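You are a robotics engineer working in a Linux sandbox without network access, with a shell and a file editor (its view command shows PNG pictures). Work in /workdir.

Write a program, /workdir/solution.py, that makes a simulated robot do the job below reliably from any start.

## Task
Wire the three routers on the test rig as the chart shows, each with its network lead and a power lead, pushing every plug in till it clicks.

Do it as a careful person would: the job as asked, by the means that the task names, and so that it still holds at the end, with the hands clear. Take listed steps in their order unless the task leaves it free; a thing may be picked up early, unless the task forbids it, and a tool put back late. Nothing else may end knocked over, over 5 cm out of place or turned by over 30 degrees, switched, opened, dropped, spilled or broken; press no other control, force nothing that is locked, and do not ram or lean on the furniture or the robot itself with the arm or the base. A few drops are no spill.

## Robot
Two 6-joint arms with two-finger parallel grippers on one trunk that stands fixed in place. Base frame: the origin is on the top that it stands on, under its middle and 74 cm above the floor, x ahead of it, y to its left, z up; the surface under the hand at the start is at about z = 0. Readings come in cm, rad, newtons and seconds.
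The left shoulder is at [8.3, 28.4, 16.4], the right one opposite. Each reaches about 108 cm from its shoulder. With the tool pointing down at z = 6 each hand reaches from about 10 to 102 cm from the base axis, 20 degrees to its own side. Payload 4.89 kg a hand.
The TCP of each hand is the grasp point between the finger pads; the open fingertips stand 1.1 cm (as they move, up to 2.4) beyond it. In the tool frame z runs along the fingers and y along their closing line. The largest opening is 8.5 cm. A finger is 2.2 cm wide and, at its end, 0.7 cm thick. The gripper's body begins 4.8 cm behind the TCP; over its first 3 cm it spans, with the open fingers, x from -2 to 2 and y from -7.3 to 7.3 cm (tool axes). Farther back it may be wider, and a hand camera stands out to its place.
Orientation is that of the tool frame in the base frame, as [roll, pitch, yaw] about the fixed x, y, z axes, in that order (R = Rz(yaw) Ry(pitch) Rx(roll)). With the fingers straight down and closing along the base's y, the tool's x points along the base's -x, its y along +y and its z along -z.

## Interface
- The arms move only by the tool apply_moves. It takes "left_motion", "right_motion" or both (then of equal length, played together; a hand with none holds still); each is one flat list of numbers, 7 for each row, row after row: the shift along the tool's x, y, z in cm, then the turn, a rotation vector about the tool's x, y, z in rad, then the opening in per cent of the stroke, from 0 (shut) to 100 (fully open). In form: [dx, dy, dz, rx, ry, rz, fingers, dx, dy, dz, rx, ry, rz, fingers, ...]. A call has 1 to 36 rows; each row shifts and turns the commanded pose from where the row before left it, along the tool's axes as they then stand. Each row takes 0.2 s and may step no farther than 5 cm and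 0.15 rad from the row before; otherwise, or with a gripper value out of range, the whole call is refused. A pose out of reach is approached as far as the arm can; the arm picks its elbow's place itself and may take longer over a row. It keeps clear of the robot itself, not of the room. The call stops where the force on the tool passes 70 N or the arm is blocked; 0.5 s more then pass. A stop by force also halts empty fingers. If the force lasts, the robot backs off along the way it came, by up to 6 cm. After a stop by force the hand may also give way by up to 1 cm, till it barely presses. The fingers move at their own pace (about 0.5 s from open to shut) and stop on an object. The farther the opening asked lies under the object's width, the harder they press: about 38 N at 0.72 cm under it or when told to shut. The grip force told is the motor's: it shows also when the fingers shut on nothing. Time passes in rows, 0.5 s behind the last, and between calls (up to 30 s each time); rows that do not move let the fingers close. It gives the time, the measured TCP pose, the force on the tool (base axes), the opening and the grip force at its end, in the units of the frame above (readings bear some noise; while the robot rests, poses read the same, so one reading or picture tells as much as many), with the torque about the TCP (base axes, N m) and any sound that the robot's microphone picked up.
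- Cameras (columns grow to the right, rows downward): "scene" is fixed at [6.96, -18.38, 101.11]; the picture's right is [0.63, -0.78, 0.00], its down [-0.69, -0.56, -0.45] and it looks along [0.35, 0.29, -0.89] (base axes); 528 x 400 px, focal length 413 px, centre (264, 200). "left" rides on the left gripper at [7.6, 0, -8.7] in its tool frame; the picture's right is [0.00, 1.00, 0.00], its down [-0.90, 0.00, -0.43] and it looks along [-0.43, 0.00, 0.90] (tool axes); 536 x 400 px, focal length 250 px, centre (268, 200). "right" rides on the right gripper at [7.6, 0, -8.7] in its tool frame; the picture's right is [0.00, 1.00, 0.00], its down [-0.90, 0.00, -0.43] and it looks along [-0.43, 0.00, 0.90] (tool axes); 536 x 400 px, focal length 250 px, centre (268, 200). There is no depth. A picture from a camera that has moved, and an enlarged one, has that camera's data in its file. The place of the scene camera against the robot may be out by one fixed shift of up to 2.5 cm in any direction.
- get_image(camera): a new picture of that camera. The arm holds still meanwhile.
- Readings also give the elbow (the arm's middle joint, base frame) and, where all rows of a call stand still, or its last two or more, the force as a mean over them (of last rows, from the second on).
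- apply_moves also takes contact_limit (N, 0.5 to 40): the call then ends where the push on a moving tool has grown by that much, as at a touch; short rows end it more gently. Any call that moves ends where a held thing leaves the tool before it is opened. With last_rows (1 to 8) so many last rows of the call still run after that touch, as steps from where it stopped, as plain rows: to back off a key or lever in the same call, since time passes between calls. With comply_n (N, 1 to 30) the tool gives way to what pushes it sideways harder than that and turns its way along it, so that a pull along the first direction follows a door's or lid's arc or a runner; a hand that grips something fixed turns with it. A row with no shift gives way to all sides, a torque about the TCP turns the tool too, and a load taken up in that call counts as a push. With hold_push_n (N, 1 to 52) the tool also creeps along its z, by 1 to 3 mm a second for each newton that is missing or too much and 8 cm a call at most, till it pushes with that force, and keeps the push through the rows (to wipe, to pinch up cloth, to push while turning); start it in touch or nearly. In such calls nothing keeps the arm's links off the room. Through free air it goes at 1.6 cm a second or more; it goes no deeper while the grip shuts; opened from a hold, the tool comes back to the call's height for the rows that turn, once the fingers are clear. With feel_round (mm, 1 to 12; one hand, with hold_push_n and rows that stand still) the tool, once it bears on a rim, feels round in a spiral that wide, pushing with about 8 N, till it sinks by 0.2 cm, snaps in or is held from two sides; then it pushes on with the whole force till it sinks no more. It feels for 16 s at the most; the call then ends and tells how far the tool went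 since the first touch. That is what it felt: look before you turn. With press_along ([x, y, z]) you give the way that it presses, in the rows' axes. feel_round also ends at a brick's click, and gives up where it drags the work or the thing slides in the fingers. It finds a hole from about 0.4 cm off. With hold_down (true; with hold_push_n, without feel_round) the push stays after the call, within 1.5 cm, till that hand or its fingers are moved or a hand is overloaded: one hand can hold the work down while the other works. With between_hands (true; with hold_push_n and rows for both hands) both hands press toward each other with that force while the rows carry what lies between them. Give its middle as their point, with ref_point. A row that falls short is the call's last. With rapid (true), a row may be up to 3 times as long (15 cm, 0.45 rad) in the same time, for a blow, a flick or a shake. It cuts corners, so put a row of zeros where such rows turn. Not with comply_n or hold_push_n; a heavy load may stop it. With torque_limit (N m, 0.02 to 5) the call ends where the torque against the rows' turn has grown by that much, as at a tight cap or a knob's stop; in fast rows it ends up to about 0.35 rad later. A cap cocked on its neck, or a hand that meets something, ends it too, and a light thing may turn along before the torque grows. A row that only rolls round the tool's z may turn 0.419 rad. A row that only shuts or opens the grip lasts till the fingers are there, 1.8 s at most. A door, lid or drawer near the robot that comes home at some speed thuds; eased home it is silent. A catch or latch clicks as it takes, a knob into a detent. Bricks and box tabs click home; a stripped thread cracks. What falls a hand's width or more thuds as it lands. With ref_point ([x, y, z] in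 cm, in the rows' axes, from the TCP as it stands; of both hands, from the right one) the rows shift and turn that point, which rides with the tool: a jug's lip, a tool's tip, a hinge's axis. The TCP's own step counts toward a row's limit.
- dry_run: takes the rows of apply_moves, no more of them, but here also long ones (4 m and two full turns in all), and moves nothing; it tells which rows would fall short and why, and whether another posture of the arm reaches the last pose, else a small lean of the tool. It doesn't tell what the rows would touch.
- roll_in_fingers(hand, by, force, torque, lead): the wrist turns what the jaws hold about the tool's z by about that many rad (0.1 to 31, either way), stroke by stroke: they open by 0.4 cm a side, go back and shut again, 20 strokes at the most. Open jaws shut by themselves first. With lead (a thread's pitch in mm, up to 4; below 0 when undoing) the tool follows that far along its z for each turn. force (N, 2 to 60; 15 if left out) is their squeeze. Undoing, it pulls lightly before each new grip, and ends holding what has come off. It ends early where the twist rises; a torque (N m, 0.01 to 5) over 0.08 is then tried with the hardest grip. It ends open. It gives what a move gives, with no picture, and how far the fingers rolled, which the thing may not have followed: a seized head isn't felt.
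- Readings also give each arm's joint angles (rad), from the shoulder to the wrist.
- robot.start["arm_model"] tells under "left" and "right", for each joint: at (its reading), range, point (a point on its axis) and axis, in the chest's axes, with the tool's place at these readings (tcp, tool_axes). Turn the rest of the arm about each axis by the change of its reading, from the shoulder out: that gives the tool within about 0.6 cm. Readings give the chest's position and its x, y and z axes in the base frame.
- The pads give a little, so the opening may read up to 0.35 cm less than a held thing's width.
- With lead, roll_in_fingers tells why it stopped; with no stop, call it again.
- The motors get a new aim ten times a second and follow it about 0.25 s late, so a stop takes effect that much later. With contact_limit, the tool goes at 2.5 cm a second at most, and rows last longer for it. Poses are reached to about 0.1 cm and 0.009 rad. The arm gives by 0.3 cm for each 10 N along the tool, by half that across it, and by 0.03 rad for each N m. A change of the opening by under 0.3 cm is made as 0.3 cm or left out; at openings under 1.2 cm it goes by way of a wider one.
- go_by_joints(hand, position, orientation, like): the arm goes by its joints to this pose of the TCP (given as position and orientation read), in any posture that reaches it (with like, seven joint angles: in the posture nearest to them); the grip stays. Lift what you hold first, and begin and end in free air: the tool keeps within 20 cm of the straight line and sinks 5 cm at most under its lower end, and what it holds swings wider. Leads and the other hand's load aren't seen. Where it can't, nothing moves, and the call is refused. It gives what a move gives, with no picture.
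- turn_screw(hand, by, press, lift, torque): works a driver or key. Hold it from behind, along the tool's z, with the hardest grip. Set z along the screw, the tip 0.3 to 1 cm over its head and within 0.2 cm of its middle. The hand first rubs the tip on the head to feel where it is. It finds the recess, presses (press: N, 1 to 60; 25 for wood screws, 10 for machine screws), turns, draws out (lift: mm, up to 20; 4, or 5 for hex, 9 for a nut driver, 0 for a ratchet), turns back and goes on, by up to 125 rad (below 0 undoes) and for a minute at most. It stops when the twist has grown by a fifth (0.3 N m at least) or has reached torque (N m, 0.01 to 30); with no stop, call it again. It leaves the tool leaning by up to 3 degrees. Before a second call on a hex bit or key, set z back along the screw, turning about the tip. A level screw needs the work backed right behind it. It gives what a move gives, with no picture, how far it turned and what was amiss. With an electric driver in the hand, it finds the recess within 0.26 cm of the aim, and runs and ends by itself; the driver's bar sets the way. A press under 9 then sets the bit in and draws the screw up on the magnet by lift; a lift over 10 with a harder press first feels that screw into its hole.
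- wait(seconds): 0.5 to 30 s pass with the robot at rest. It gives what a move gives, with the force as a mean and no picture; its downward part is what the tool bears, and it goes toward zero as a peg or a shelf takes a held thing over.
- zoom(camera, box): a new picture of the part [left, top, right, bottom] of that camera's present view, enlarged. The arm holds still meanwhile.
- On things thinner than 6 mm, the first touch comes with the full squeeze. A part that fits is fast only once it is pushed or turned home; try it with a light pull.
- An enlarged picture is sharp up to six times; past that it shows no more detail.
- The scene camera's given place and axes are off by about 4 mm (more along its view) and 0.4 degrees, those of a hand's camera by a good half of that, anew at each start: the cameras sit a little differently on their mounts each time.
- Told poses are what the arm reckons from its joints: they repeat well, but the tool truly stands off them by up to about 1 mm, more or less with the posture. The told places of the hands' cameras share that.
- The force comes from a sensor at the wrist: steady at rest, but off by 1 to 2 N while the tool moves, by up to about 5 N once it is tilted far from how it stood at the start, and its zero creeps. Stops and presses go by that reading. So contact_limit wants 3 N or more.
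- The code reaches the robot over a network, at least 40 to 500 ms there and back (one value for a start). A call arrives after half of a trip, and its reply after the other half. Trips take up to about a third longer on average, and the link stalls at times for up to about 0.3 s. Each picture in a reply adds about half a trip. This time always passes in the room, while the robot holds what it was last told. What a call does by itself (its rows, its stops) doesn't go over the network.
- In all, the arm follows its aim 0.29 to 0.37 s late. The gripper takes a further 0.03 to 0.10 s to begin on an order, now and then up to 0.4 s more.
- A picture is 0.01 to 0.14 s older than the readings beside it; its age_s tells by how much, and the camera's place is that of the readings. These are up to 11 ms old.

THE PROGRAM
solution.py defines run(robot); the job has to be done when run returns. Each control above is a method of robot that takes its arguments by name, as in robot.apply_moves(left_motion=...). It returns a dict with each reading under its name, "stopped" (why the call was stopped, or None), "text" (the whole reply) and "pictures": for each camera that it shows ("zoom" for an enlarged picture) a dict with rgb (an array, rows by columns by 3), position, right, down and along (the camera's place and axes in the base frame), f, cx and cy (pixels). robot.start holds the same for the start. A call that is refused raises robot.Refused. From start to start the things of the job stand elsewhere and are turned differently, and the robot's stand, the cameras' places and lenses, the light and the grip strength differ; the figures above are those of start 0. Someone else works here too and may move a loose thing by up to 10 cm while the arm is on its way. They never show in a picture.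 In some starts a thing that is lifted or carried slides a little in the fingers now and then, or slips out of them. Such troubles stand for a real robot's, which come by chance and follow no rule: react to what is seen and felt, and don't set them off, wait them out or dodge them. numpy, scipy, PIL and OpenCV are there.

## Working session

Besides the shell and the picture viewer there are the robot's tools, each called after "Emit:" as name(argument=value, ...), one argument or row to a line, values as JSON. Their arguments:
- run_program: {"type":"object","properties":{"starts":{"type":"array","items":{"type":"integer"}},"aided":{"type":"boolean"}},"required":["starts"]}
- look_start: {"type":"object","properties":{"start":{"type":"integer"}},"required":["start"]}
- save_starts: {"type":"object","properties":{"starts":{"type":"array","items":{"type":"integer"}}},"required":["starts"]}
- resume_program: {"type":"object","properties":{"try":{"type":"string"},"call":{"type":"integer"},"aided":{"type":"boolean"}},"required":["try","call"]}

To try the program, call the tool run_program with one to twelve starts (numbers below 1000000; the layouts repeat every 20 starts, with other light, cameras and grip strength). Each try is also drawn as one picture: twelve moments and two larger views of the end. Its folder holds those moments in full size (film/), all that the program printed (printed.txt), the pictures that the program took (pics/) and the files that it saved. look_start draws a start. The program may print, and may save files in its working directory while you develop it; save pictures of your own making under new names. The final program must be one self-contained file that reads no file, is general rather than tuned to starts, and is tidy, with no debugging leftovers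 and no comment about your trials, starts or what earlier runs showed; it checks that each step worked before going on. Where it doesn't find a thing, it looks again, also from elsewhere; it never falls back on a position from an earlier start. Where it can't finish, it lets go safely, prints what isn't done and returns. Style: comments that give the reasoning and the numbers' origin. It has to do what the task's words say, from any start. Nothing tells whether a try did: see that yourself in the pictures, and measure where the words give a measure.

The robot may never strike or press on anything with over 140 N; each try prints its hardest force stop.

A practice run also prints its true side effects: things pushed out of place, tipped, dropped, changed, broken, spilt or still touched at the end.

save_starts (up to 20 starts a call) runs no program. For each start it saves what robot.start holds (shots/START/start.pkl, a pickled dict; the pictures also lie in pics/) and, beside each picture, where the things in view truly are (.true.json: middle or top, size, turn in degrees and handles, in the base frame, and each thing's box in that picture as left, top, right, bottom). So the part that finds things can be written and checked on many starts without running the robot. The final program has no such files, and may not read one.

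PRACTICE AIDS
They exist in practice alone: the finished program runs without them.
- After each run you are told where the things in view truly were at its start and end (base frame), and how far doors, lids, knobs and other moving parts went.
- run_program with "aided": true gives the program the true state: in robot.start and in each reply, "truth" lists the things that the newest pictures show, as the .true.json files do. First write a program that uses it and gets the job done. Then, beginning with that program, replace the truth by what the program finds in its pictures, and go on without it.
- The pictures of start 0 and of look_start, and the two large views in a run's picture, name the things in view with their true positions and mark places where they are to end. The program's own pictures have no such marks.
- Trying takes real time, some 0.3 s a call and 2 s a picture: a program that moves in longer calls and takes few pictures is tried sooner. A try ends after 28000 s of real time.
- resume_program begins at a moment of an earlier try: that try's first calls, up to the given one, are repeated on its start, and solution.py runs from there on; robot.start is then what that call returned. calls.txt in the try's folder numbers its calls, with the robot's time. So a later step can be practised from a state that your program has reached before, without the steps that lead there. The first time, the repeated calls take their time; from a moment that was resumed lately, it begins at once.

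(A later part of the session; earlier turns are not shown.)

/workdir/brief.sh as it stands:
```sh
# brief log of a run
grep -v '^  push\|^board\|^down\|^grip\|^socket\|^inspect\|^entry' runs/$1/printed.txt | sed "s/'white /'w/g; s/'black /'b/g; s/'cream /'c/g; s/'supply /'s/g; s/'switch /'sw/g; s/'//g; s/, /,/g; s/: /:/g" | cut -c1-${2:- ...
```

Emit:
run_program(
  starts=[2,4,5,9,10,11],
)

```text
start 2: the program ran to its end; ended at 1349 s after 684 calls; force stops 0; side effects: none; picture: runs/029_start2/film.png
truly, at the start (base frame, cm): yellow network lead middle [33.4, 8.8, 1.7]; yellow network plug middle [33.4, 26.0, 2.0], turned 0.0 degrees; yellow network plug middle [33.4, -8.5, 2.0], turned -180.0 degrees; green network lead middle [30.2, -11.2, 1.7]; green network plug middle [30.2, 7.5, 2.0], turned 0.0 degrees; green network plug middle [30.2, -30.0, 2.0], turned -180.0 degrees; red network lead middle [27.0, -4.2, 1.7]; red network plug middle [27.0, 25.5, 2.0], turned 0.0 degrees; red network plug middle [27.0, -34.0, 2.0], turned -180.0 degrees; black power lead middle [23.7, 0.8, 1.6]; black power plug middle [23.8, 26.8, 2.0], turned 0.0 degrees; black power plug middle [23.8, -25.3, 2.0], turned -180.0 degrees; black power lead middle [20.5, -9.2, 1.6]; black power plug middle [20.6, 16.8, 2.0], turned 0.0 degrees; black power plug middle [20.6, -35.3, 2.0], turned -180.0 degrees; black power lead middle [17.6, -2.2, 1.6]
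truly, at the end (base frame, cm): yellow network lead middle [29.8, 20.0, 3.3]; yellow network plug middle [38.8, 25.6, 4.8], turned -91.0 degrees; yellow network plug middle [38.8, 14.4, 4.8], turned -88.0 degrees; green network lead middle [29.9, 2.0, 3.0]; green network plug middle [38.7, 11.7, 4.8], turned -91.0 degrees; green network plug middle [38.8, -5.5, 4.8], turned -88.0 degrees; red network lead middle [27.9, -12.8, 2.7]; red network plug middle [38.7, 8.8, 4.8], turned -87.0 degrees; red network plug middle [38.8, -34.4, 4.8], turned -93.0 degrees; black power lead middle [29.2, 2.1, 3.2]; black power plug middle [38.7, 21.1, 4.8], turned -90.0 degrees; black power plug middle [38.7, -16.5, 4.8], turned -91.0 degrees; black power lead middle [25.3, -15.2, 2.7]; black power plug middle [38.7, -9.9, 4.7], turned -90.0 degrees; black power plug middle [38.7, -19.7, 4.8], turned -90.0 degrees; black power lead middle [25.4, -31.2, 2.7]
100), 'black 12V': (-18.6, 27.3, 90)}
close cream 12V right 0.00 [31.52 -39.19 2.00] -1.48 -> [31.35 -38.97 2.21] -1.47 -0.24 roll 0.00 score 10.54 7.60 0.87
down [0.04 -0.02 -0.02] [-0.20 0.30 0.80] None
grip 1.21 [-0.20 0.10 0.70]
   raw held [-0.01 0.02 0.02 0.02]
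socket cream 12V [0.00 -0.05 0.00]
entry 0.51 [-1.80 -0.30 -0.60] [0.51 -0.00 -0.08] 1.21
  push 0.50 [-8.10 -0.30 -0.80] -0.00 False
  push 0.51 [-12.20 1.60 1.20] -0.01 False
  push 0.55 [-14.20 0.60 1.70] -0.01 False
  push 0.53 [-14.90 0.30 1.70] -0.01 False
  push 0.58 [-17.40 -0.70 2.40] -0.01 False
  push 0.93 [-7.40 -0.50 -1.10] 0.03 True
PLUGGED cream 12V 0.94 [-0.60 0.00 -3.50]
board [0.00 0.09 0.00] 0.25
survey supply C 0 0 {'supply C': (-19.8, 9.5, 95), 'black 12V': (-18.6, 27.3, 90)}
close supply C right 0.00 [20.10 5.28 2.00] 1.66 -> [20.17 5.37 1.98] 1.67 0.00 roll 0.00 score 12.16 8.79 0.87
down [0.06 -0.06 -0.03] [-0.70 0.20 0.90] None
grip 1.21 [-0.40 0.20 1.40]
   raw held [-0.10 0.04 0.00 0.01]
socket supply C [0.04 0.03 -0.00]
entry 0.48 [-1.30 -0.30 -0.10] [0.48 0.02 -0.11] 1.21
  push 0.47 [-7.70 0.10 2.90] -0.01 False
  push 0.50 [-13.10 0.50 5.10] -0.02 False
  push 0.53 [-15.20 -0.10 2.90] -0.02 False
  push 0.54 [-15.70 -0.40 2.50] -0.03 False
  push 0.90 [-9.00 0.80 0.40] -0.02 True
PLUGGED supply C 0.89 [-3.50 -0.90 -1.50]
board [0.00 0.09 0.00] 0.25
survey black 12V 0 0 {'black 12V': (-18.6, 27.2, 90)}
close black 12V left 0.00 [21.32 22.96 2.00] 1.57 -> [21.37 23.11 2.00] 1.57 0.00 roll 0.00 score 12.35 8.57 0.88
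down [0.02 -0.05 0.00] [-0.10 -0.90 0.90] None
grip 1.21 [-0.10 -0.60 0.80]
   raw held [-0.10 0.00 0.00 0.01]
socket black 12V [0.00 0.01 0.00]
entry 0.44 [-0.70 -0.80 0.70] [0.44 -0.01 -0.05] 1.21
  push 0.43 [-7.00 -0.10 2.10] -0.01 False
  push 0.46 [-12.90 1.00 2.90] -0.01 False
  push 0.51 [-15.30 -0.50 2.80] -0.01 False
  push 0.70 [-8.50 -2.60 -0.50] -0.01 False
  push 0.90 [-8.40 -0.70 -0.50] -0.01 True
PLUGGED black 12V 0.90 [-3.10 -1.90 -2.10]
board [0.00 0.09 0.00] 0.25
inspect cream 12V 0.10 5.02 4.96 0.90
inspect cream WAN 0.05 4.15 4.06 0.92
inspect supply C 0.20 4.65 4.28 0.95
inspect supply B 0.15 4.54 4.26 0.96
inspect supply A 0.20 5.19 4.64 0.94
inspect black 12V 0.00 4.80 4.80 0.88
inspect black WAN 0.10 3.90 3.61 0.92
inspect switch 3 -0.10 4.29 3.98 0.95
inspect switch 2 -0.15 4.49 4.05 0.95
inspect switch 1 -0.05 5.11 4.99 0.95
inspect white 12V 0.05 5.07 4.80 0.91
inspect white WAN -0.05 4.74 4.74 0.93
All twelve plugs are home.

start 4: the program ran to its end; ended at 1142 s after 539 calls; force stops 0; side effects: none; picture: runs/029_start4/film.png
truly, at the start (base frame, cm): yellow network lead middle [33.4, 8.8, 1.7]; yellow network plug middle [33.4, 26.0, 2.0], turned 0.0 degrees; yellow network plug middle [33.4, -8.5, 2.0], turned -180.0 degrees; green network lead middle [30.2, -11.2, 1.7]; green network plug middle [30.2, 7.5, 2.0], turned 0.0 degrees; green network plug middle [30.2, -30.0, 2.0], turned -180.0 degrees; red network lead middle [27.0, -4.2, 1.7]; red network plug middle [27.0, 25.5, 2.0], turned 0.0 degrees; red network plug middle [27.0, -34.0, 2.0], turned -180.0 degrees; black power lead middle [23.7, 0.8, 1.6]; black power plug middle [23.8, 26.8, 2.0], turned 0.0 degrees; black power plug middle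 [23.8, -25.3, 2.0], turned -180.0 degrees; black power lead middle [20.5, -9.2, 1.6]; black power plug middle [20.6, 16.8, 2.0], turned 0.0 degrees; black power plug middle [20.6, -35.3, 2.0], turned -180.0 degrees; black power lead middle [17.6, -2.2, 1.6]
truly, at the end (base frame, cm): yellow network lead middle [29.7, 20.0, 3.3]; yellow network plug middle [38.7, 25.6, 4.8], turned -91.0 degrees; yellow network plug middle [38.8, 14.4, 4.8], turned -89.0 degrees; green network lead middle [29.6, 3.1, 3.1]; green network plug middle [38.7, 11.7, 4.8], turned -91.0 degrees; green network plug middle [38.9, -5.5, 4.8], turned -90.0 degrees; red network lead middle [28.0, -12.7, 2.8]; red network plug middle [38.8, 8.8, 4.8], turned -87.0 degrees; red network plug middle [38.8, -34.3, 4.8], turned -93.0 degrees; black power lead middle [29.0, 2.3, 3.4]; black power plug middle [38.7, 21.0, 4.8], turned -89.0 degrees; black power plug middle [38.6, -16.5, 4.8], turned -91.0 degrees; black power lead middle [25.3, -15.2, 2.8]; black power plug middle [38.6, -9.9, 4.8], turned -90.0 degrees; black power plug middle [38.7, -19.7, 4.8], turned -90.0 degrees; black power lead middle [25.4, -31.3, 2.8]
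ip 1.20 [-0.20 0.50 0.60]
lay down at [-8.50 -34.50 2.00] -1.57 0.50
board [-0.19 0.00 0.00] 0.25
survey cream 12V 1 0 {'cream 12V': (-8.5, -35.0, -85), 'supply C': (-20.7, 15.2, 100), 'black 12V': (-18.0, 27.6, 90)}
close cream 12V right 0.00 [31.53 -39.17 2.00] -1.48 -> [31.43 -38.88 2.23] -1.48 -0.24 roll 0.00 score 10.67 7.34 0.86
down [-0.04 -0.08 0.01] [0.10 0.40 0.40] None
grip 1.20 [0.00 0.10 0.80]
   raw held [0.06 0.02 0.00 0.00]
socket cream 12V [0.00 0.00 0.00]
entry 0.52 [-9.20 -0.10 0.50] [0.52 0.01 -0.06] 1.20
  push 0.55 [-12.30 -1.30 3.60] -0.02 False
  push 0.62 [-14.70 0.00 1.40] -0.02 False
  push 0.65 [-15.90 0.00 1.60] -0.02 False
  push 0.99 [-8.30 -2.10 -2.30] -0.02 True
PLUGGED cream 12V 1.01 [-0.50 -0.60 -3.80]
board [-0.19 0.00 0.00] 0.25
survey supply C 0 0 {'supply C': (-19.7, 9.5, 95), 'black 12V': (-18.0, 27.6, 90)}
close supply C right 0.00 [20.38 5.38 2.00] 1.66 -> [20.38 5.38 2.00] 1.66 0.00 roll 0.00 score 12.16 8.72 0.88
down [-0.01 -0.00 -0.06] [-0.20 -0.10 0.70] None
grip 1.20 [-0.20 -0.40 0.80]
   raw held [-0.06 0.06 0.00 0.01]
socket supply C [0.00 0.00 0.00]
entry 0.43 [-1.60 -0.30 -2.10] [0.43 0.04 -0.06] 1.20
  push 0.44 [-7.60 1.20 -1.20] -0.01 False
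  push 0.50 [-14.30 0.20 1.70] -0.01 False
  push 0.53 [-15.30 0.20 1.80] -0.01 False
  push 0.91 [-8.10 0.30 -0.80] -0.01 True
PLUGGED supply C 0.91 [0.00 0.30 -3.70]
board [-0.19 0.00 0.00] 0.25
survey black 12V 0 0 {'black 12V': (-18.2, 27.6, 90)}
close black 12V left 0.00 [21.90 23.48 2.00] 1.57 -> [21.95 23.49 1.94] 1.54 0.00 roll 0.00 score 12.34 8.78 0.91
down [0.02 0.02 0.01] [-0.90 -0.30 0.40] None
grip 1.20 [-0.70 -0.50 0.20]
   raw held [0.00 0.02 0.00 0.00]
socket black 12V [-0.05 0.03 -0.00]
entry 0.53 [-1.30 -0.10 0.50] [0.53 -0.03 -0.05] 1.20
  push 0.53 [-7.00 1.50 2.40] -0.01 False
  push 0.59 [-13.90 1.50 3.50] -0.02 False
  push 0.61 [-14.80 1.40 3.30] -0.02 False
  push 0.96 [-8.20 0.50 0.00] -0.02 True
PLUGGED black 12V 0.97 [-0.30 -0.70 -2.60]
board [-0.09 0.00 0.00] 0.25
inspect cream 12V 0.05 4.83 4.58 0.89
inspect cream WAN 0.05 4.25 4.24 0.92
inspect supply C 0.20 4.82 4.07 0.94
inspect supply B 0.25 4.81 4.35 0.96
inspect supply A 0.20 5.28 4.85 0.93
inspect black 12V 0.05 5.12 5.09 0.88
inspect black WAN 0.05 5.80 5.64 0.99
inspect switch 3 -0.05 3.93 3.82 0.94
inspect switch 2 -0.15 5.32 4.45 0.97
inspect switch 1 -0.05 4.68 4.53 0.94
inspect white 12V 0.10 4.97 4.89 0.92
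inspect white WAN -0.20 6.02 5.30 0.96
All twelve plugs are home.

start 5: the program ran to its end; ended at 1406 s after 664 calls; force stops 0; side effects: none; picture: runs/029_start5/film.png
truly, at the start (base frame, cm): yellow network lead middle [32.8, 11.1, 1.7]; yellow network plug middle [32.6, 28.3, 2.0], turned 1.0 degrees; yellow network plug middle [33.0, -6.2, 2.0], turned -179.0 degrees; green network lead middle [29.8, -9.0, 1.7]; green network plug middle [29.6, 9.8, 2.0], turned 1.0 degrees; green network plug middle [30.0, -27.7, 2.0], turned -179.0 degrees; red network lead middle [26.5, -2.0, 1.7]; red network plug middle [26.2, 27.8, 2.0], turned 1.0 degrees; red network plug middle [26.9, -31.7, 2.0], turned -179.0 degrees; black power lead middle [23.2, 3.0, 1.6]; black power plug middle [22.9, 29.0, 2.0], turned 1.0 degrees; black power plug middle [23.6, -23.1, 2.0], turned -179.0 degrees; black power lead middle [20.1, -7.1, 1.6]; black power plug middle [19.9, 19.0, 2.0], turned 1.0 degrees; black power plug middle [20.5, -33.1, 2.0], turned -179.0 degrees; black power lead middle [17.1, -0.1, 1.6]
truly, at the end (base frame, cm): yellow network lead middle [30.5, 19.3, 3.8]; yellow network plug middle [37.9, 27.9, 4.8], turned -89.0 degrees; yellow network plug middle [38.1, 16.8, 4.8], turned -88.0 degrees; green network lead middle [29.0, 5.5, 3.0]; green network plug middle [38.2, 14.1, 4.8], turned -90.0 degrees; green network plug middle [38.3, -3.0, 4.8], turned -89.0 degrees; red network lead middle [27.5, -10.4, 2.9]; red network plug middle [38.2, 11.2, 4.8], turned -87.0 degrees; red network plug middle [38.6, -32.0, 4.8], turned -92.0 degrees; black power lead middle [28.6, 4.7, 3.4]; black power plug middle [37.8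, 23.4, 4.8], turned -88.0 degrees; black power plug middle [38.3, -14.1, 4.8], turned -90.0 degrees; black power lead middle [24.9, -13.0, 2.8]; black power plug middle [38.2, -7.6, 4.8], turned -89.0 degrees; black power plug middle [38.3, -17.4, 4.8], turned -89.0 degrees; black power lead middle [25.2, -29.0, 2.7]
.80] 1.57
  pinch [0.00 -0.05 0.05] 0.26 [0.30 0.20 0.80]
  towed [-0.01 0.03 0.56] 0.26 [0.30 0.50 0.70] None
board [-0.09 0.09 0.00] 0.25
survey black 12V 2 0 {'white WAN': (-17.0, 24.0, 100), 'black 12V': (-19.2, 19.4, 90)}
close black 12V left 0.00 [20.00 17.34 2.00] 1.57 -> [20.08 17.51 2.05] 1.57 0.00 roll 0.00 score 11.61 8.12 0.86
down [0.04 0.04 0.04] [0.70 0.30 0.60] None
grip 1.19 [0.60 0.10 0.70]
   raw held [-0.05 -0.02 -0.00 0.02]
socket black 12V [0.00 -0.02 0.00]
entry 0.49 [0.60 -0.50 -0.50] [0.49 0.00 -0.01] 1.19
  push 0.48 [-5.40 1.70 2.10] -0.00 False
  push 0.52 [-12.50 1.40 3.10] -0.01 False
  push 0.53 [-13.60 1.80 3.10] -0.01 False
  push 0.89 [-7.30 1.90 -0.10] -0.01 True
PLUGGED black 12V 0.90 [0.80 0.50 -2.50]
board [-0.09 0.09 0.00] 0.00
survey white WAN 6 0 {'white WAN': (-16.8, 24.0, 95)}
close white WAN left 0.00 [22.34 21.98 2.00] 1.66 -> [22.37 22.01 2.30] 1.70 0.00 roll -0.55 score 13.79 8.88 0.98
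down [0.03 -0.00 1.86] [1.00 -0.10 0.20] None
board [-0.19 0.00 0.00] 0.00
survey white WAN 7 2 {'white WAN': (-16.8, 24.1, 95)}
TOW white WAN left [-15.84 18.32 3.80] -1.26 -> [-14.37 13.54 3.80] -1.26
  pinch [0.14 -0.02 0.04] 0.26 [0.60 0.80 0.30]
  towed [-0.08 0.06 0.60] 0.26 [0.70 0.40 0.40] None
board [-0.09 0.09 0.00] 0.00
survey white WAN 8 0 {'white WAN': (-17.6, 19.8, 110)}
close white WAN left 0.00 [21.64 17.79 2.00] 1.92 -> [21.74 17.90 2.36] 1.92 0.00 roll -0.65 score 14.22 8.52 0.99
down [-0.04 -0.02 -0.04] [1.00 -0.10 -0.30] None
grip 1.49 [1.20 -0.10 0.00]
   raw held [-0.11 -0.04 0.00 -0.00]
socket white WAN [0.06 0.01 -0.00]
entry 0.23 [-0.90 0.60 1.40] [0.23 -0.03 0.04] 1.49
  push 0.31 [-5.30 0.70 5.00] -0.00 False
  push 0.60 [-4.70 -0.20 3.00] -0.00 False
  push 0.70 [-8.90 1.30 3.60] -0.01 False
  push 0.73 [-9.70 2.00 1.50] -0.01 False
  push 0.74 [-11.70 0.00 1.90] -0.01 False
  push 0.84 [-14.40 1.60 5.20] -0.01 False
  push 1.13 [-7.70 -0.90 0.00] -0.01 True
PLUGGED white WAN 1.14 [0.10 0.30 -3.10]
board [-0.19 0.09 0.00] 0.00
inspect cream 12V -0.10 5.09 4.99 0.91
inspect cream WAN -0.10 2.70 2.69 0.88
inspect supply C 0.05 4.12 4.03 0.92
inspect supply B 0.10 4.61 4.17 0.96
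inspect supply A 0.10 4.75 4.26 0.93
inspect black 12V -0.05 4.76 4.57 0.91
inspect black WAN 0.05 5.71 5.66 0.95
inspect switch 3 -0.05 4.12 4.07 0.95
inspect switch 2 0.00 4.92 4.92 0.97
inspect switch 1 -0.05 5.21 5.10 0.96
inspect white 12V 0.05 4.91 4.78 0.93
inspect white WAN -0.10 6.17 5.75 0.98
All twelve plugs are home.

start 9: the program ran to its end; ended at 903 s after 454 calls; force stops 0; side effects: none; picture: runs/029_start9/film.png
truly, at the start (base frame, cm): yellow network lead middle [37.6, 14.6, 1.7]; yellow network plug middle [37.6, 31.8, 2.0], turned 0.0 degrees; yellow network plug middle [37.5, -2.7, 2.0], turned 180.0 degrees; green network lead middle [34.3, -5.4, 1.7]; green network plug middle [34.4, 13.3, 2.0], turned 0.0 degrees; green network plug middle [34.3, -24.2, 2.0], turned 180.0 degrees; red network lead middle [31.2, 1.6, 1.7]; red network plug middle [31.2, 31.3, 2.0], turned 0.0 degrees; red network plug middle [31.0, -28.2, 2.0], turned 180.0 degrees; black power lead middle [27.9, 6.6, 1.6]; black power plug middle [28.0, 32.7, 2.0], turned 0.0 degrees; black power plug middle [27.9, -19.5, 2.0], turned 180.0 degrees; black power lead middle [24.7, -3.4, 1.6]; black power plug middle [24.8, 22.7, 2.0], turned 0.0 degrees; black power plug middle [24.6, -29.5, 2.0], turned 180.0 degrees; black power lead middle [21.7, 3.6, 1.6]
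truly, at the end (base frame, cm): yellow network lead middle [34.0, 26.2, 3.2]; yellow network plug middle [43.0, 31.4, 4.8], turned -92.0 degrees; yellow network plug middle [43.0, 20.2, 4.8], turned -90.0 degrees; green network lead middle [33.7, 8.9, 3.1]; green network plug middle [42.9, 17.5, 4.8], turned -91.0 degrees; green network plug middle [42.9, 0.3, 4.8], turned -90.0 degrees; red network lead middle [32.1, -6.8, 2.8]; red network plug middle [43.0, 14.6, 4.8], turned -87.0 degrees; red network plug middle [42.8, -28.6, 4.8], turned -93.0 degrees; black power lead middle [33.0, 8.1, 2.9]; black power plug middle [42.8, 26.8, 4.8], turned -89.0 degrees; black power plug middle [42.7, -10.7, 4.8], turned -91.0 degrees; black power lead middle [29.4, -9.4, 2.8]; black power plug middle [42.8, -4.1, 4.8], turned -90.0 degrees; black power plug middle [42.6, -14.0, 4.8], turned -90.0 degrees; black power lead middle [29.4, -25.3, 2.7]
22.46 2.00] -1.57 -> [21.64 -22.53 2.10] -1.57 0.00 roll 0.00 score 12.12 8.73 0.90
down [0.03 -0.02 -0.02] [-0.60 0.50 0.50] None
grip 1.21 [-0.30 0.60 0.20]
   raw held [-0.03 -0.00 -0.00 0.00]
socket cream 12V [-0.04 0.02 0.00]
entry 0.31 [1.20 1.00 -0.50] [0.31 -0.01 0.04] 1.21
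  push 0.31 [-5.80 0.00 1.40] 0.01 False
  push 0.43 [-10.80 1.90 2.80] -0.00 False
  push 0.47 [-12.80 1.70 2.70] -0.01 False
  push 0.51 [-15.40 1.10 3.20] -0.01 False
  push 0.53 [-15.70 0.80 1.00] -0.01 False
  push 0.87 [-8.60 1.10 -1.20] -0.01 True
PLUGGED cream 12V 0.88 [-0.50 0.10 -3.50]
board [0.00 0.09 0.00] 0.25
survey supply C 0 0 {'supply C': (-21.0, 9.5, 105), 'black 12V': (-19.2, 19.8, 90)}
close supply C right 0.00 [23.00 11.17 2.00] 1.83 -> [22.95 11.16 2.15] 1.74 0.00 roll 0.00 score 11.55 9.29 0.92
down [0.01 0.04 -0.01] [-0.60 0.60 0.30] None
grip 1.21 [-0.50 0.50 0.80]
   raw held [-0.07 0.04 -0.02 -0.03]
socket supply C [-0.00 -0.01 -0.00]
entry 0.38 [-1.40 0.70 -0.60] [0.38 0.02 -0.03] 1.21
  push 0.38 [-6.60 0.00 -1.60] 0.06 False
  push 0.45 [-14.00 -0.90 0.70] 0.05 False
  push 0.47 [-16.30 1.50 3.30] 0.05 False
  push 0.51 [-17.70 1.50 1.10] 0.05 False
  push 0.51 [-17.00 1.50 2.90] 0.09 False
  push 0.83 [-8.30 -0.90 -0.30] 0.02 True
PLUGGED supply C 0.83 [-1.00 0.60 -4.30]
board [0.00 0.09 0.00] 0.00
survey black 12V 0 0 {'black 12V': (-19.2, 19.8, 90)}
close black 12V left 0.00 [24.81 21.49 2.00] 1.57 -> [24.84 21.59 2.10] 1.57 0.00 roll 0.00 score 12.48 8.84 0.88
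down [0.02 0.02 0.03] [-0.10 0.30 0.60] None
grip 1.21 [0.00 -0.20 0.60]
   raw held [-0.06 -0.06 0.00 0.00]
socket black 12V [0.07 -0.05 0.00]
entry 0.20 [-1.80 -0.50 0.90] [0.20 -0.00 0.08] 1.21
  push 0.23 [-8.70 0.60 4.40] -0.01 False
  push 0.33 [-7.20 -0.20 1.40] -0.01 False
  push 0.42 [-12.40 0.30 1.70] -0.02 False
  push 0.47 [-14.90 0.70 2.40] -0.02 False
  push 0.52 [-16.20 1.30 4.90] -0.02 False
  push 0.90 [-8.60 2.00 1.30] -0.02 True
PLUGGED black 12V 0.90 [-1.50 0.40 -0.10]
board [-0.09 0.09 0.00] 0.00
inspect cream 12V 0.10 4.15 4.07 0.89
inspect cream WAN -0.10 2.10 2.03 0.86
inspect supply C 0.10 3.81 3.49 0.91
inspect supply B 0.10 4.09 3.88 0.95
inspect supply A 0.15 3.51 2.96 0.90
inspect black 12V 0.05 4.14 4.01 0.90
inspect black WAN -0.05 5.72 5.65 0.97
inspect switch 3 0.00 3.31 3.31 0.92
inspect switch 2 -0.05 5.51 5.27 0.98
inspect switch 1 0.00 5.63 5.63 0.97
inspect white 12V 0.20 4.40 4.16 0.92
inspect white WAN -0.05 4.47 4.28 0.92
All twelve plugs are home.

start 10: the program ran to its end; ended at 1121 s after 546 calls; force stops 0; side effects: none; picture: runs/029_start10/film.png
truly, at the start (base frame, cm): yellow network lead middle [33.4, 8.8, 1.7]; yellow network plug middle [33.4, 26.0, 2.0], turned 0.0 degrees; yellow network plug middle [33.4, -8.5, 2.0], turned -180.0 degrees; green network lead middle [30.2, -11.3, 1.7]; green network plug middle [30.2, 7.5, 2.0], turned 0.0 degrees; green network plug middle [30.2, -30.0, 2.0], turned -180.0 degrees; red network lead middle [27.0, -4.3, 1.7]; red network plug middle [27.0, 25.5, 2.0], turned 0.0 degrees; red network plug middle [27.0, -34.0, 2.0], turned -180.0 degrees; black power lead middle [23.7, 0.8, 1.6]; black power plug middle [23.8, 26.8, 2.0],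 turned 0.0 degrees; black power plug middle [23.8, -25.3, 2.0], turned 180.0 degrees; black power lead middle [20.5, -9.3, 1.6]; black power plug middle [20.6, 16.8, 2.0], turned 0.0 degrees; black power plug middle [20.6, -35.3, 2.0], turned 180.0 degrees; black power lead middle [17.6, -2.2, 1.6]
truly, at the end (base frame, cm): yellow network lead middle [29.8, 20.0, 3.3]; yellow network plug middle [38.8, 25.6, 4.8], turned -91.0 degrees; yellow network plug middle [38.8, 14.4, 4.8], turned -89.0 degrees; green network lead middle [29.6, 3.0, 3.1]; green network plug middle [38.9, 11.7, 4.8], turned -90.0 degrees; green network plug middle [38.8, -5.5, 4.8], turned -90.0 degrees; red network lead middle [28.2, -12.7, 2.8]; red network plug middle [38.8, 8.8, 4.8], turned -89.0 degrees; red network plug middle [38.8, -34.4, 4.8], turned -92.0 degrees; black power lead middle [29.0, 2.2, 3.4]; black power plug middle [38.6, 21.0, 4.8], turned -89.0 degrees; black power plug middle [38.7, -16.5, 4.8], turned -91.0 degrees; black power lead middle [25.3, -15.2, 2.8]; black power plug middle [38.6, -9.9, 4.8], turned -90.0 degrees; black power plug middle [38.7, -19.7, 4.8], turned -90.0 degrees; black power lead middle [25.4, -31.2, 2.8]
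9 0.00] 0.00
survey cream 12V 1 0 {'cream 12V': (-8.5, -35.0, -85), 'supply C': (-20.6, 15.4, 100), 'black 12V': (-18.5, 27.8, 90)}
close cream 12V right 0.00 [31.49 -39.17 2.00] -1.48 -> [31.37 -38.94 2.23] -1.44 -0.20 roll 0.00 score 11.29 7.88 0.89
down [-0.01 -0.04 0.03] [-0.40 -0.40 1.30] None
grip 1.19 [-0.50 -0.40 1.70]
   raw held [0.00 0.00 0.00 0.02]
socket cream 12V [0.06 -0.02 -0.00]
entry 0.46 [-1.30 -0.60 0.30] [0.46 -0.03 -0.01] 1.19
  push 0.46 [-7.80 -3.30 2.20] -0.00 False
  push 0.54 [-14.80 -3.10 5.00] -0.01 False
  push 0.55 [-13.10 -1.80 2.20] -0.01 False
  push 0.62 [-14.80 -1.40 1.20] -0.01 False
  push 0.98 [-9.10 -1.00 1.40] -0.01 True
PLUGGED cream 12V 0.98 [0.30 -1.40 -2.30]
board [0.00 0.09 0.00] 0.25
survey supply C 0 0 {'supply C': (-19.7, 9.5, 95), 'black 12V': (-18.5, 27.8, 90)}
close supply C right 0.00 [20.29 5.34 2.00] 1.66 -> [20.34 5.41 1.93] 1.66 0.00 roll 0.00 score 12.52 9.11 0.89
down [-0.04 -0.03 0.02] [0.90 -0.40 0.70] None
grip 1.19 [0.30 -0.80 0.60]
   raw held [0.06 0.02 0.00 0.02]
socket supply C [-0.01 0.01 0.00]
entry 0.60 [-0.70 -0.50 0.50] [0.60 -0.02 -0.10] 1.19
  push 0.60 [-7.40 -2.40 3.20] -0.02 False
  push 0.63 [-14.30 -1.90 5.10] -0.03 False
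  push 0.65 [-14.80 -1.70 3.00] -0.03 False
  push 0.69 [-16.40 0.20 2.70] -0.03 False
  push 1.05 [-7.60 -0.80 -2.70] -0.03 True
PLUGGED supply C 1.05 [-2.50 0.40 -3.80]
board [0.00 0.09 0.00] 0.25
survey black 12V 0 0 {'black 12V': (-18.5, 27.8, 90)}
close black 12V left 0.00 [21.47 23.59 2.00] 1.57 -> [21.49 23.55 2.06] 1.56 0.00 roll 0.00 score 12.84 9.45 0.89
down [0.06 -0.07 0.02] [0.80 0.00 -0.10] None
grip 1.19 [1.00 0.40 0.10]
   raw held [-0.06 0.04 0.00 0.00]
socket black 12V [0.04 0.03 0.00]
entry 0.45 [0.40 0.40 -1.10] [0.45 -0.02 0.03] 1.19
  push 0.45 [-6.80 1.70 1.60] -0.01 False
  push 0.48 [-12.20 0.40 1.70] -0.01 False
  push 0.54 [-14.90 3.00 4.50] -0.01 False
  push 0.85 [-7.00 -2.00 0.10] -0.01 True
PLUGGED black 12V 0.86 [-1.80 -1.60 -0.90]
board [0.00 0.09 0.00] 0.00
inspect cream 12V 0.05 5.12 4.87 0.93
inspect cream WAN 0.05 5.01 4.95 0.95
inspect supply C 0.20 4.60 4.22 0.96
inspect supply B 0.20 4.58 4.28 0.96
inspect supply A 0.20 4.98 4.38 0.95
inspect black 12V 0.05 4.81 4.77 0.91
inspect black WAN 0.10 4.90 4.65 0.92
inspect switch 3 -0.05 5.22 5.14 0.98
inspect switch 2 0.05 5.51 5.45 0.98
inspect switch 1 -0.05 5.50 5.49 0.96
inspect white 12V 0.15 4.54 4.08 0.95
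inspect white WAN 0.00 6.37 6.37 0.97
All twelve plugs are home.

start 11: the program ran to its end; ended at 1056 s after 539 calls; force stops 0; side effects: none; picture: runs/029_start11/film.png
truly, at the start (base frame, cm): yellow network lead middle [33.3, 8.7, 1.7]; yellow network plug middle [33.4, 26.0, 2.0], turned -1.0 degrees; yellow network plug middle [33.1, -8.5, 2.0], turned 179.0 degrees; green network lead middle [29.9, -11.2, 1.7]; green network plug middle [30.1, 7.5, 2.0], turned -1.0 degrees; green network plug middle [29.7, -30.0, 2.0], turned 179.0 degrees; red network lead middle [26.8, -4.2, 1.7]; red network plug middle [27.0, 25.6, 2.0], turned -1.0 degrees; red network plug middle [26.5, -34.0, 2.0], turned 179.0 degrees; black power lead middle [23.5, 0.8, 1.6]; black power plug middle [23.9, 26.9, 2.0], turned -1.0 degrees; black power plug middle [23.3, -25.2, 2.0], turned 179.0 degrees; black power lead middle [20.2, -9.1, 1.6]; black power plug middle [20.6, 16.9, 2.0], turned -1.0 degrees; black power plug middle [20.0, -35.2, 2.0], turned 179.0 degrees; black power lead middle [17.4, -2.1, 1.6]
truly, at the end (base frame, cm): yellow network lead middle [29.8, 20.0, 3.3]; yellow network plug middle [38.9, 25.5, 4.8], turned -91.0 degrees; yellow network plug middle [38.7, 14.3, 4.8], turned -90.0 degrees; green network lead middle [29.4, 3.2, 3.1]; green network plug middle [38.7, 11.6, 4.8], turned -92.0 degrees; green network plug middle [38.5, -5.5, 4.8], turned -91.0 degrees; red network lead middle [27.7, -12.6, 2.8]; red network plug middle [38.6, 8.7, 4.8], turned -88.0 degrees; red network plug middle [38.3, -34.4, 4.8], turned -93.0 degrees; black power lead middle [29.0, 2.0, 3.2]; black power plug middle [38.6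, 21.0, 4.8], turned -90.0 degrees; black power plug middle [38.2, -16.6, 4.8], turned -91.0 degrees; black power lead middle [24.9, -15.1, 2.7]; black power plug middle [38.4, -10.0, 4.7], turned -91.0 degrees; black power plug middle [38.2, -19.8, 4.8], turned -91.0 degrees; black power lead middle [24.8, -31.2, 2.7]
0)}
close cream 12V right 0.00 [30.97 -38.01 2.00] -1.40 -> [30.82 -37.90 2.05] -1.40 -0.21 roll 0.00 score 10.91 7.94 0.88
down [-0.05 -0.03 0.08] [0.10 -0.40 2.00] None
grip 1.20 [-0.50 -0.10 2.30]
   raw held [0.04 -0.04 0.00 0.09]
socket cream 12V [0.01 -0.01 0.00]
entry 0.54 [-1.10 0.00 0.80] [0.54 -0.04 -0.13] 1.20
  push 0.52 [-7.70 -0.60 2.90] -0.07 False
  push 0.61 [-15.30 -1.40 4.60] -0.08 False
  push 0.64 [-16.30 -1.80 2.60] -0.09 False
  push 0.90 [-8.50 -1.50 -0.10] -0.08 True
PLUGGED cream 12V 0.94 [0.30 -0.40 -5.80]
board [0.00 0.09 0.00] 0.00
survey supply C 0 0 {'supply C': (-19.7, 9.4, 95), 'black 12V': (-18.6, 27.3, 90)}
close supply C right 0.00 [20.13 5.26 2.00] 1.66 -> [20.11 5.48 1.93] 1.66 0.00 roll 0.00 score 12.24 8.71 0.91
down [0.02 -0.04 0.08] [-0.60 0.40 0.50] None
grip 1.20 [-0.40 0.00 0.90]
   raw held [0.00 -0.02 0.00 0.00]
socket supply C [0.00 0.01 -0.00]
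entry 0.39 [0.30 0.00 0.70] [0.39 -0.02 -0.05] 1.20
  push 0.38 [-6.90 -0.60 1.90] -0.01 False
  push 0.48 [-11.90 -0.90 3.00] -0.01 False
  push 0.49 [-12.00 -0.60 0.70] -0.02 False
  push 0.54 [-14.50 -1.10 0.90] -0.02 False
  push 0.61 [-17.30 -1.20 1.50] -0.02 False
  push 0.89 [-6.20 0.60 -1.30] 0.03 True
PLUGGED supply C 0.89 [-3.80 0.30 -1.60]
board [0.00 0.09 0.00] 0.00
survey black 12V 0 0 {'black 12V': (-18.6, 27.3, 90)}
close black 12V left 0.00 [21.33 23.21 2.00] 1.57 -> [21.40 23.18 1.96] 1.56 0.00 roll 0.00 score 12.47 9.09 0.88
down [0.04 -0.04 -0.05] [-0.20 0.60 0.60] None
grip 1.20 [0.10 0.30 0.30]
   raw held [0.06 -0.02 0.00 0.02]
socket black 12V [-0.02 -0.07 0.00]
entry 0.34 [-2.80 1.00 1.00] [0.34 0.00 -0.09] 1.20
  push 0.37 [-10.10 3.60 2.60] -0.02 False
  push 0.46 [-7.80 0.60 -0.90] -0.02 False
  push 0.59 [-13.00 1.20 2.10] -0.02 False
  push 0.63 [-14.90 1.30 2.60] -0.02 False
  push 0.62 [-15.20 0.70 0.30] -0.02 False
  push 0.66 [-17.10 0.70 0.50] -0.03 False
  push 1.03 [-7.20 -1.30 -1.40] 0.02 True
PLUGGED black 12V 1.02 [-1.80 -0.70 -2.60]
board [0.00 0.09 0.00] 0.00
inspect cream 12V -0.05 4.17 4.06 0.90
inspect cream WAN 0.05 2.38 2.28 0.87
inspect supply C 0.25 2.99 2.55 0.91
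inspect supply B 0.25 3.18 2.36 0.92
inspect supply A 0.15 3.31 2.68 0.90
inspect black 12V 0.30 3.47 3.37 0.91
inspect black WAN 0.15 3.78 3.52 0.88
inspect switch 3 0.00 4.64 4.64 0.96
inspect switch 2 0.00 4.96 4.96 0.96
inspect switch 1 0.00 5.86 5.86 0.98
inspect white 12V 0.20 5.29 5.27 0.96
inspect white WAN 0.05 4.32 4.19 0.93
All twelve plugs are home.
```

```bash
cd /workdir; for s in 2 4 9 10 11; do echo == $s; sh brief.sh 029_start$s 200 | grep  'UNWIND\|TOW\|CARRY\|NO CLICK\|SOCKET\|BADLY\|FELT\|make room\|lay down\|roll -\?0.[1-9]'; done; echo; sh brief.sh 029_start5 130 | grep -v 'raw held\|PLUGGED' | head -40; grep '^down' runs/029_start5/printed.txt | awk '$4+0>0.2' | cut -c1-100
```

```text
== 2
make room switch 3 [-19.41 29.57 2.00] 1.57 True
lay down at [-19.00 27.00 2.00] 1.57 1.77
TOW switch 3 left [-15.54 7.80 3.80] -1.20 -> [-6.26 -3.98 3.80] -0.90
make room switch 3 [-16.52 33.70 2.00] 1.58 True
lay down at [-15.00 34.00 2.00] 1.58 4.20
CARRY ended stopped in row 7 (left hand):the force on the tool changed by as much as was asked; the commanded pose now lies on the rows line,as far along as the tool got 1.52 [-0.30 -5.30 -1.60] [-15.
make room switch 3 [-17.14 32.63 2.00] 1.60 True
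lay down at [-14.00 33.00 2.00] 1.60 5.10
CARRY ended stopped in row 7 (left hand):the force on the tool changed by as much as was asked; the commanded pose now lies on the rows line,as far along as the tool got 1.48 [-0.60 -5.00 -1.30] [-13.
make room switch 3 [-16.89 32.92 2.00] 1.60 True
lay down at [-14.00 33.00 2.00] 1.60 4.76
CARRY ended stopped in row 7 (left hand):the force on the tool changed by as much as was asked; the commanded pose now lies on the rows line,as far along as the tool got 1.48 [-0.40 -5.00 -1.10] [-13.
BADLY held or stopped None
lay down at [-9.00 -11.50 2.00] 0.00 0.70
close black WAN right 0.00 [31.69 -17.52 2.00] -0.52 -> [31.50 -17.55 2.10] -0.55 0.00 roll 0.10 score 13.60 8.22 0.97
TOW cream WAN right [-13.59 -14.40 3.80] 1.35 -> [-9.78 2.17 3.80] 1.35
TOW cream WAN right [-13.55 -14.55 3.80] 1.36 -> [-10.04 2.09 3.80] 1.36
TOW cream WAN right [-13.50 -14.38 3.80] 1.35 -> [-9.69 2.19 3.80] 1.35
TOW cream WAN right [-12.81 -22.41 3.80] -1.55 -> [-8.63 -8.01 3.80] -1.85
make room black 12V [-19.58 29.93 2.00] 1.58 True
lay down at [-18.50 28.50 2.00] 1.58 3.16
lay down at [-8.50 -34.50 2.00] -1.57 0.50
== 4
make room switch 3 [-19.41 29.57 2.00] 1.57 True
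lay down at [-18.50 26.50 2.00] 1.57 1.77
close white WAN left 0.00 [33.31 29.92 2.00] 0.44 -> [33.15 29.76 2.29] 0.44 0.00 roll -0.65 score 15.18 8.24 0.99
make room switch 3 [-18.96 31.70 2.00] 1.66 True
lay down at [-19.00 31.50 2.00] 1.66 5.37
lay down at [-8.50 -27.50 2.00] -0.71 0.38
make room black 12V [-19.41 30.08 2.00] 1.57 True
lay down at [-18.00 29.00 2.00] 1.57 3.19
lay down at [-8.50 -34.50 2.00] -1.57 0.50
== 9
make room switch 3 [-19.41 29.42 2.00] 1.57 True
lay down at [-19.00 28.50 2.00] 1.57 2.08
== 10
make room switch 3 [-19.41 29.57 2.00] 1.57 True
lay down at [-18.50 26.50 2.00] 1.57 1.80
close white WAN left 0.00 [33.45 30.07 2.00] 0.44 -> [33.36 29.89 2.26] 0.44 0.00 roll -0.53 score 14.74 8.42 0.99
make room switch 3 [-18.94 31.72 2.00] 1.66 True
lay down at [-19.00 31.50 2.00] 1.66 5.45
lay down at [-8.50 -27.00 2.00] -0.69 0.38
make room black 12V [-19.38 29.78 2.00] 1.57 True
lay down at [-18.50 29.00 2.00] 1.57 2.84
lay down at [-8.50 -34.50 2.00] -1.57 0.49
== 11
make room switch 3 [-19.41 29.57 2.00] 1.57 True
lay down at [-18.50 26.50 2.00] 1.57 1.73
close white WAN left 0.00 [33.52 29.63 2.00] 0.44 -> [33.43 29.45 2.36] 0.44 0.00 roll -0.65 score 15.18 8.51 0.99
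make room switch 3 [-19.18 32.35 2.00] 1.66 True
lay down at [-19.00 32.00 2.00] 1.66 3.77
lay down at [-8.50 -26.50 2.00] -0.71 0.40
make room black 12V [-19.41 30.08 2.00] 1.57 True
lay down at [-18.50 28.50 2.00] 1.57 3.25
lay down at [-8.50 -33.50 2.00] -1.56 0.62

right 54 [39.46 -1.81 0.00] 0.67 [0.04 0.18 0.13] [5.10 -1.20 4.62]
left 49 [39.49 -1.83 0.00] 0.73 [-0.19 0.01 -0.12] [-1.08 -1.39 -3.07]
survey switch 1 0 0 {sw1:(-6.5,-4.0,-90),wWAN:(-6.5,30.0,90),sw2:(-9.8,11.5,90),sw3:(-12.9,29.6,90),bWAN:(-9.8,-25.7,-90),cWAN:(-1
make room switch 3 [-19.41 29.57 2.00] 1.57 True
close switch 3 left 0.20 [26.17 27.58 2.00] 1.57 -> [26.19 27.63 2.04] 1.59 0.00 roll 0.00 score 14.88 8.41 0.99
lay down at [-18.50 26.50 2.00] 1.57 2.79
survey switch 1 0 0 {sw1:(-6.5,-3.9,-90),wWAN:(-6.5,30.0,90),sw2:(-9.8,11.5,90),sw3:(-18.6,26.6,95),bWAN:(-9.8,-25.7,-90),cWAN:(-1
close switch 1 left 0.00 [33.02 -5.80 2.00] -1.57 -> [32.87 -6.00 2.09] -1.57 0.00 roll 0.00 score 13.36 7.19 0.95
survey white WAN 0 0 {wWAN:(-6.5,34.2,25),sw2:(-9.8,11.5,90),sw3:(-18.6,26.6,95),bWAN:(-9.8,-25.7,-90),cWAN:(-13.1,-31.7,-95),w12V
close white WAN left 0.00 [32.55 32.29 2.00] 0.44 -> [32.50 32.10 2.35] 0.44 0.00 roll -0.65 score 14.94 8.51 0.99
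survey white WAN 1 2 {wWAN:(-6.5,34.1,25),sw2:(-9.8,11.5,90),sw3:(-18.6,26.5,95),bWAN:(-9.8,-25.6,-90),cWAN:(-13.1,-31.7,-95),w12V
TOW white WAN left [-10.43 32.04 3.80] 0.59 -> [-13.91 23.74 3.80] 1.19
  pinch [0.02 0.06 0.09] 0.26 [0.50 0.20 0.60]
  towed [-0.05 -0.01 0.65] 0.26 [-0.40 0.60 0.30] None
survey white WAN 2 0 {wWAN:(-14.9,29.9,55),sw2:(-9.8,11.5,90),sw3:(-18.6,26.7,90),bWAN:(-9.8,-25.7,-90),cWAN:(-13.1,-31.7,-95),w12
close white WAN left 0.45 [24.23 27.85 2.00] 0.96 -> [24.37 27.78 2.22] 0.99 0.00 roll -0.32 score 14.15 9.80 0.97
survey white WAN 3 2 {wWAN:(-14.9,29.9,55),sw2:(-9.8,11.5,90),sw3:(-18.8,26.9,95),bWAN:(-9.8,-25.7,-90),cWAN:(-13.1,-31.7,-95),w12
TOW white WAN left [-14.09 14.89 3.80] 0.22 -> [-7.12 14.23 3.80] -0.08
  pinch [0.07 0.01 0.08] 0.20 [-0.10 0.30 0.30]
  towed [0.03 -0.00 0.58] 0.20 [-0.40 -0.70 0.30] None
survey white WAN 4 0 {wWAN:(-15.2,30.2,85),sw2:(-9.8,11.5,90),sw3:(-18.6,26.6,95),bWAN:(-9.8,-25.7,-90),cWAN:(-13.1,-31.7,-95),w12
close white WAN left 0.10 [23.93 28.14 2.00] 1.48 -> [24.13 28.17 2.12] 1.47 0.00 roll 0.00 score 16.26 10.46 0.98
survey white WAN 5 2 {wWAN:(-15.2,30.3,80),sw2:(-9.8,11.6,90),sw3:(-18.6,26.6,95),bWAN:(-9.8,-25.7,-90),cWAN:(-13.2,-31.8,-95),w12
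TOW white WAN left [-13.49 14.28 3.80] -0.45 -> [-7.23 11.15 3.80] -0.45
  pinch [0.03 -0.02 0.05] 0.23 [-0.30 0.80 0.70]
  towed [0.01 0.00 0.58] 0.23 [-0.40 -0.10 0.20] None
survey switch 2 0 0 {wWAN:(-16.1,23.9,95),sw2:(-9.8,11.5,90),sw3:(-18.6,26.6,95),bWAN:(-9.8,-25.7,-90),cWAN:(-13.1,-31.7,-95),w12V
close switch 2 left 0.00 [29.55 9.52 2.00] 1.57 -> [29.60 9.64 2.12] 1.59 0.00 roll 0.00 score 13.14 8.51 0.88
NO CLICK
survey switch 3 0 0 {wWAN:(-16.4,22.5,95),sw3:(-18.6,26.6,95),bWAN:(-10.1,-14.4,-75),cWAN:(-13.1,-31.7,-95),w12V:(-16.5,30.9,85),s
close switch 3 left 0.10 [20.54 24.51 2.00] 1.66 -> [20.52 24.66 2.00] 1.67 0.00 roll 0.00 score 14.91 8.30 0.98
survey black WAN 0 0 {wWAN:(-16.7,23.4,100),bWAN:(-10.3,-13.8,-75),cWAN:(-13.0,-32.2,-100),w12V:(-16.8,30.9,85),sA:(-16.1,-21.1,-9
close black WAN right 0.00 [29.42 -15.72 2.00] -1.31 -> [29.33 -15.78 1.99] -1.34 0.00 roll 0.00 score 14.51 8.72 0.98
survey cream WAN 0 0 {wWAN:(-16.7,23.7,100),cWAN:(-13.0,-32.0,-100),w12V:(-16.8,30.9,85),sA:(-16.2,-21.1,-90),sB:(-19.4,-31.1,-90)
close cream WAN right 0.20 [26.94 -33.99 2.00] -1.75 -> [27.01 -33.92 2.08] -1.73 0.00 roll 0.00 score 14.11 8.60 0.99
survey white 12V 0 0 {wWAN:(-16.7,23.7,100),w12V:(-16.7,31.1,85),sA:(-12.5,-20.6,-70),sB:(-19.2,-31.1,-90),c12V:(-22.2,-24.1,-90),
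close white 12V left 0.20 [22.35 29.05 2.00] 1.48 -> [22.34 28.97 2.08] 1.42 0.00 roll 0.00 score 11.32 8.49 0.89
survey supply A 0 0 {wWAN:(-16.8,23.9,100),sA:(-12.7,-19.5,-75),sB:(-19.4,-31.1,-90),c12V:(-22.4,-24.2,-90),sC:(-22.4,28.1,90),b12
close supply A right 0.00 [27.08 -21.43 2.00] -1.31 -> [27.11 -21.54 2.11] -1.32 0.00 roll 0.00 score 11.53 7.92 0.90
survey supply B 0 0 {wWAN:(-17.0,23.9,100),sB:(-19.4,-31.1,-90),c12V:(-22.4,-24.2,-90),sC:(-22.4,28.1,90),b12V:(-19.4,21.0,90)}
down [-0.06 -0.03 0.84] [0.20 0.50 0.40] None
down [-0.03 0.01 2.50] [0.70 0.00 -0.60] None
down [0.05 -0.06 0.61] [0.60 0.50 0.70] stopped in row 5 (left hand): the force on the tool changed 
down [-0.02 0.04 0.89] [0.10 -0.10 1.30] stopped in row 5 (left hand): the force on the tool changed
down [0.03 -0.00 1.86] [1.00 -0.10 0.20] None
```

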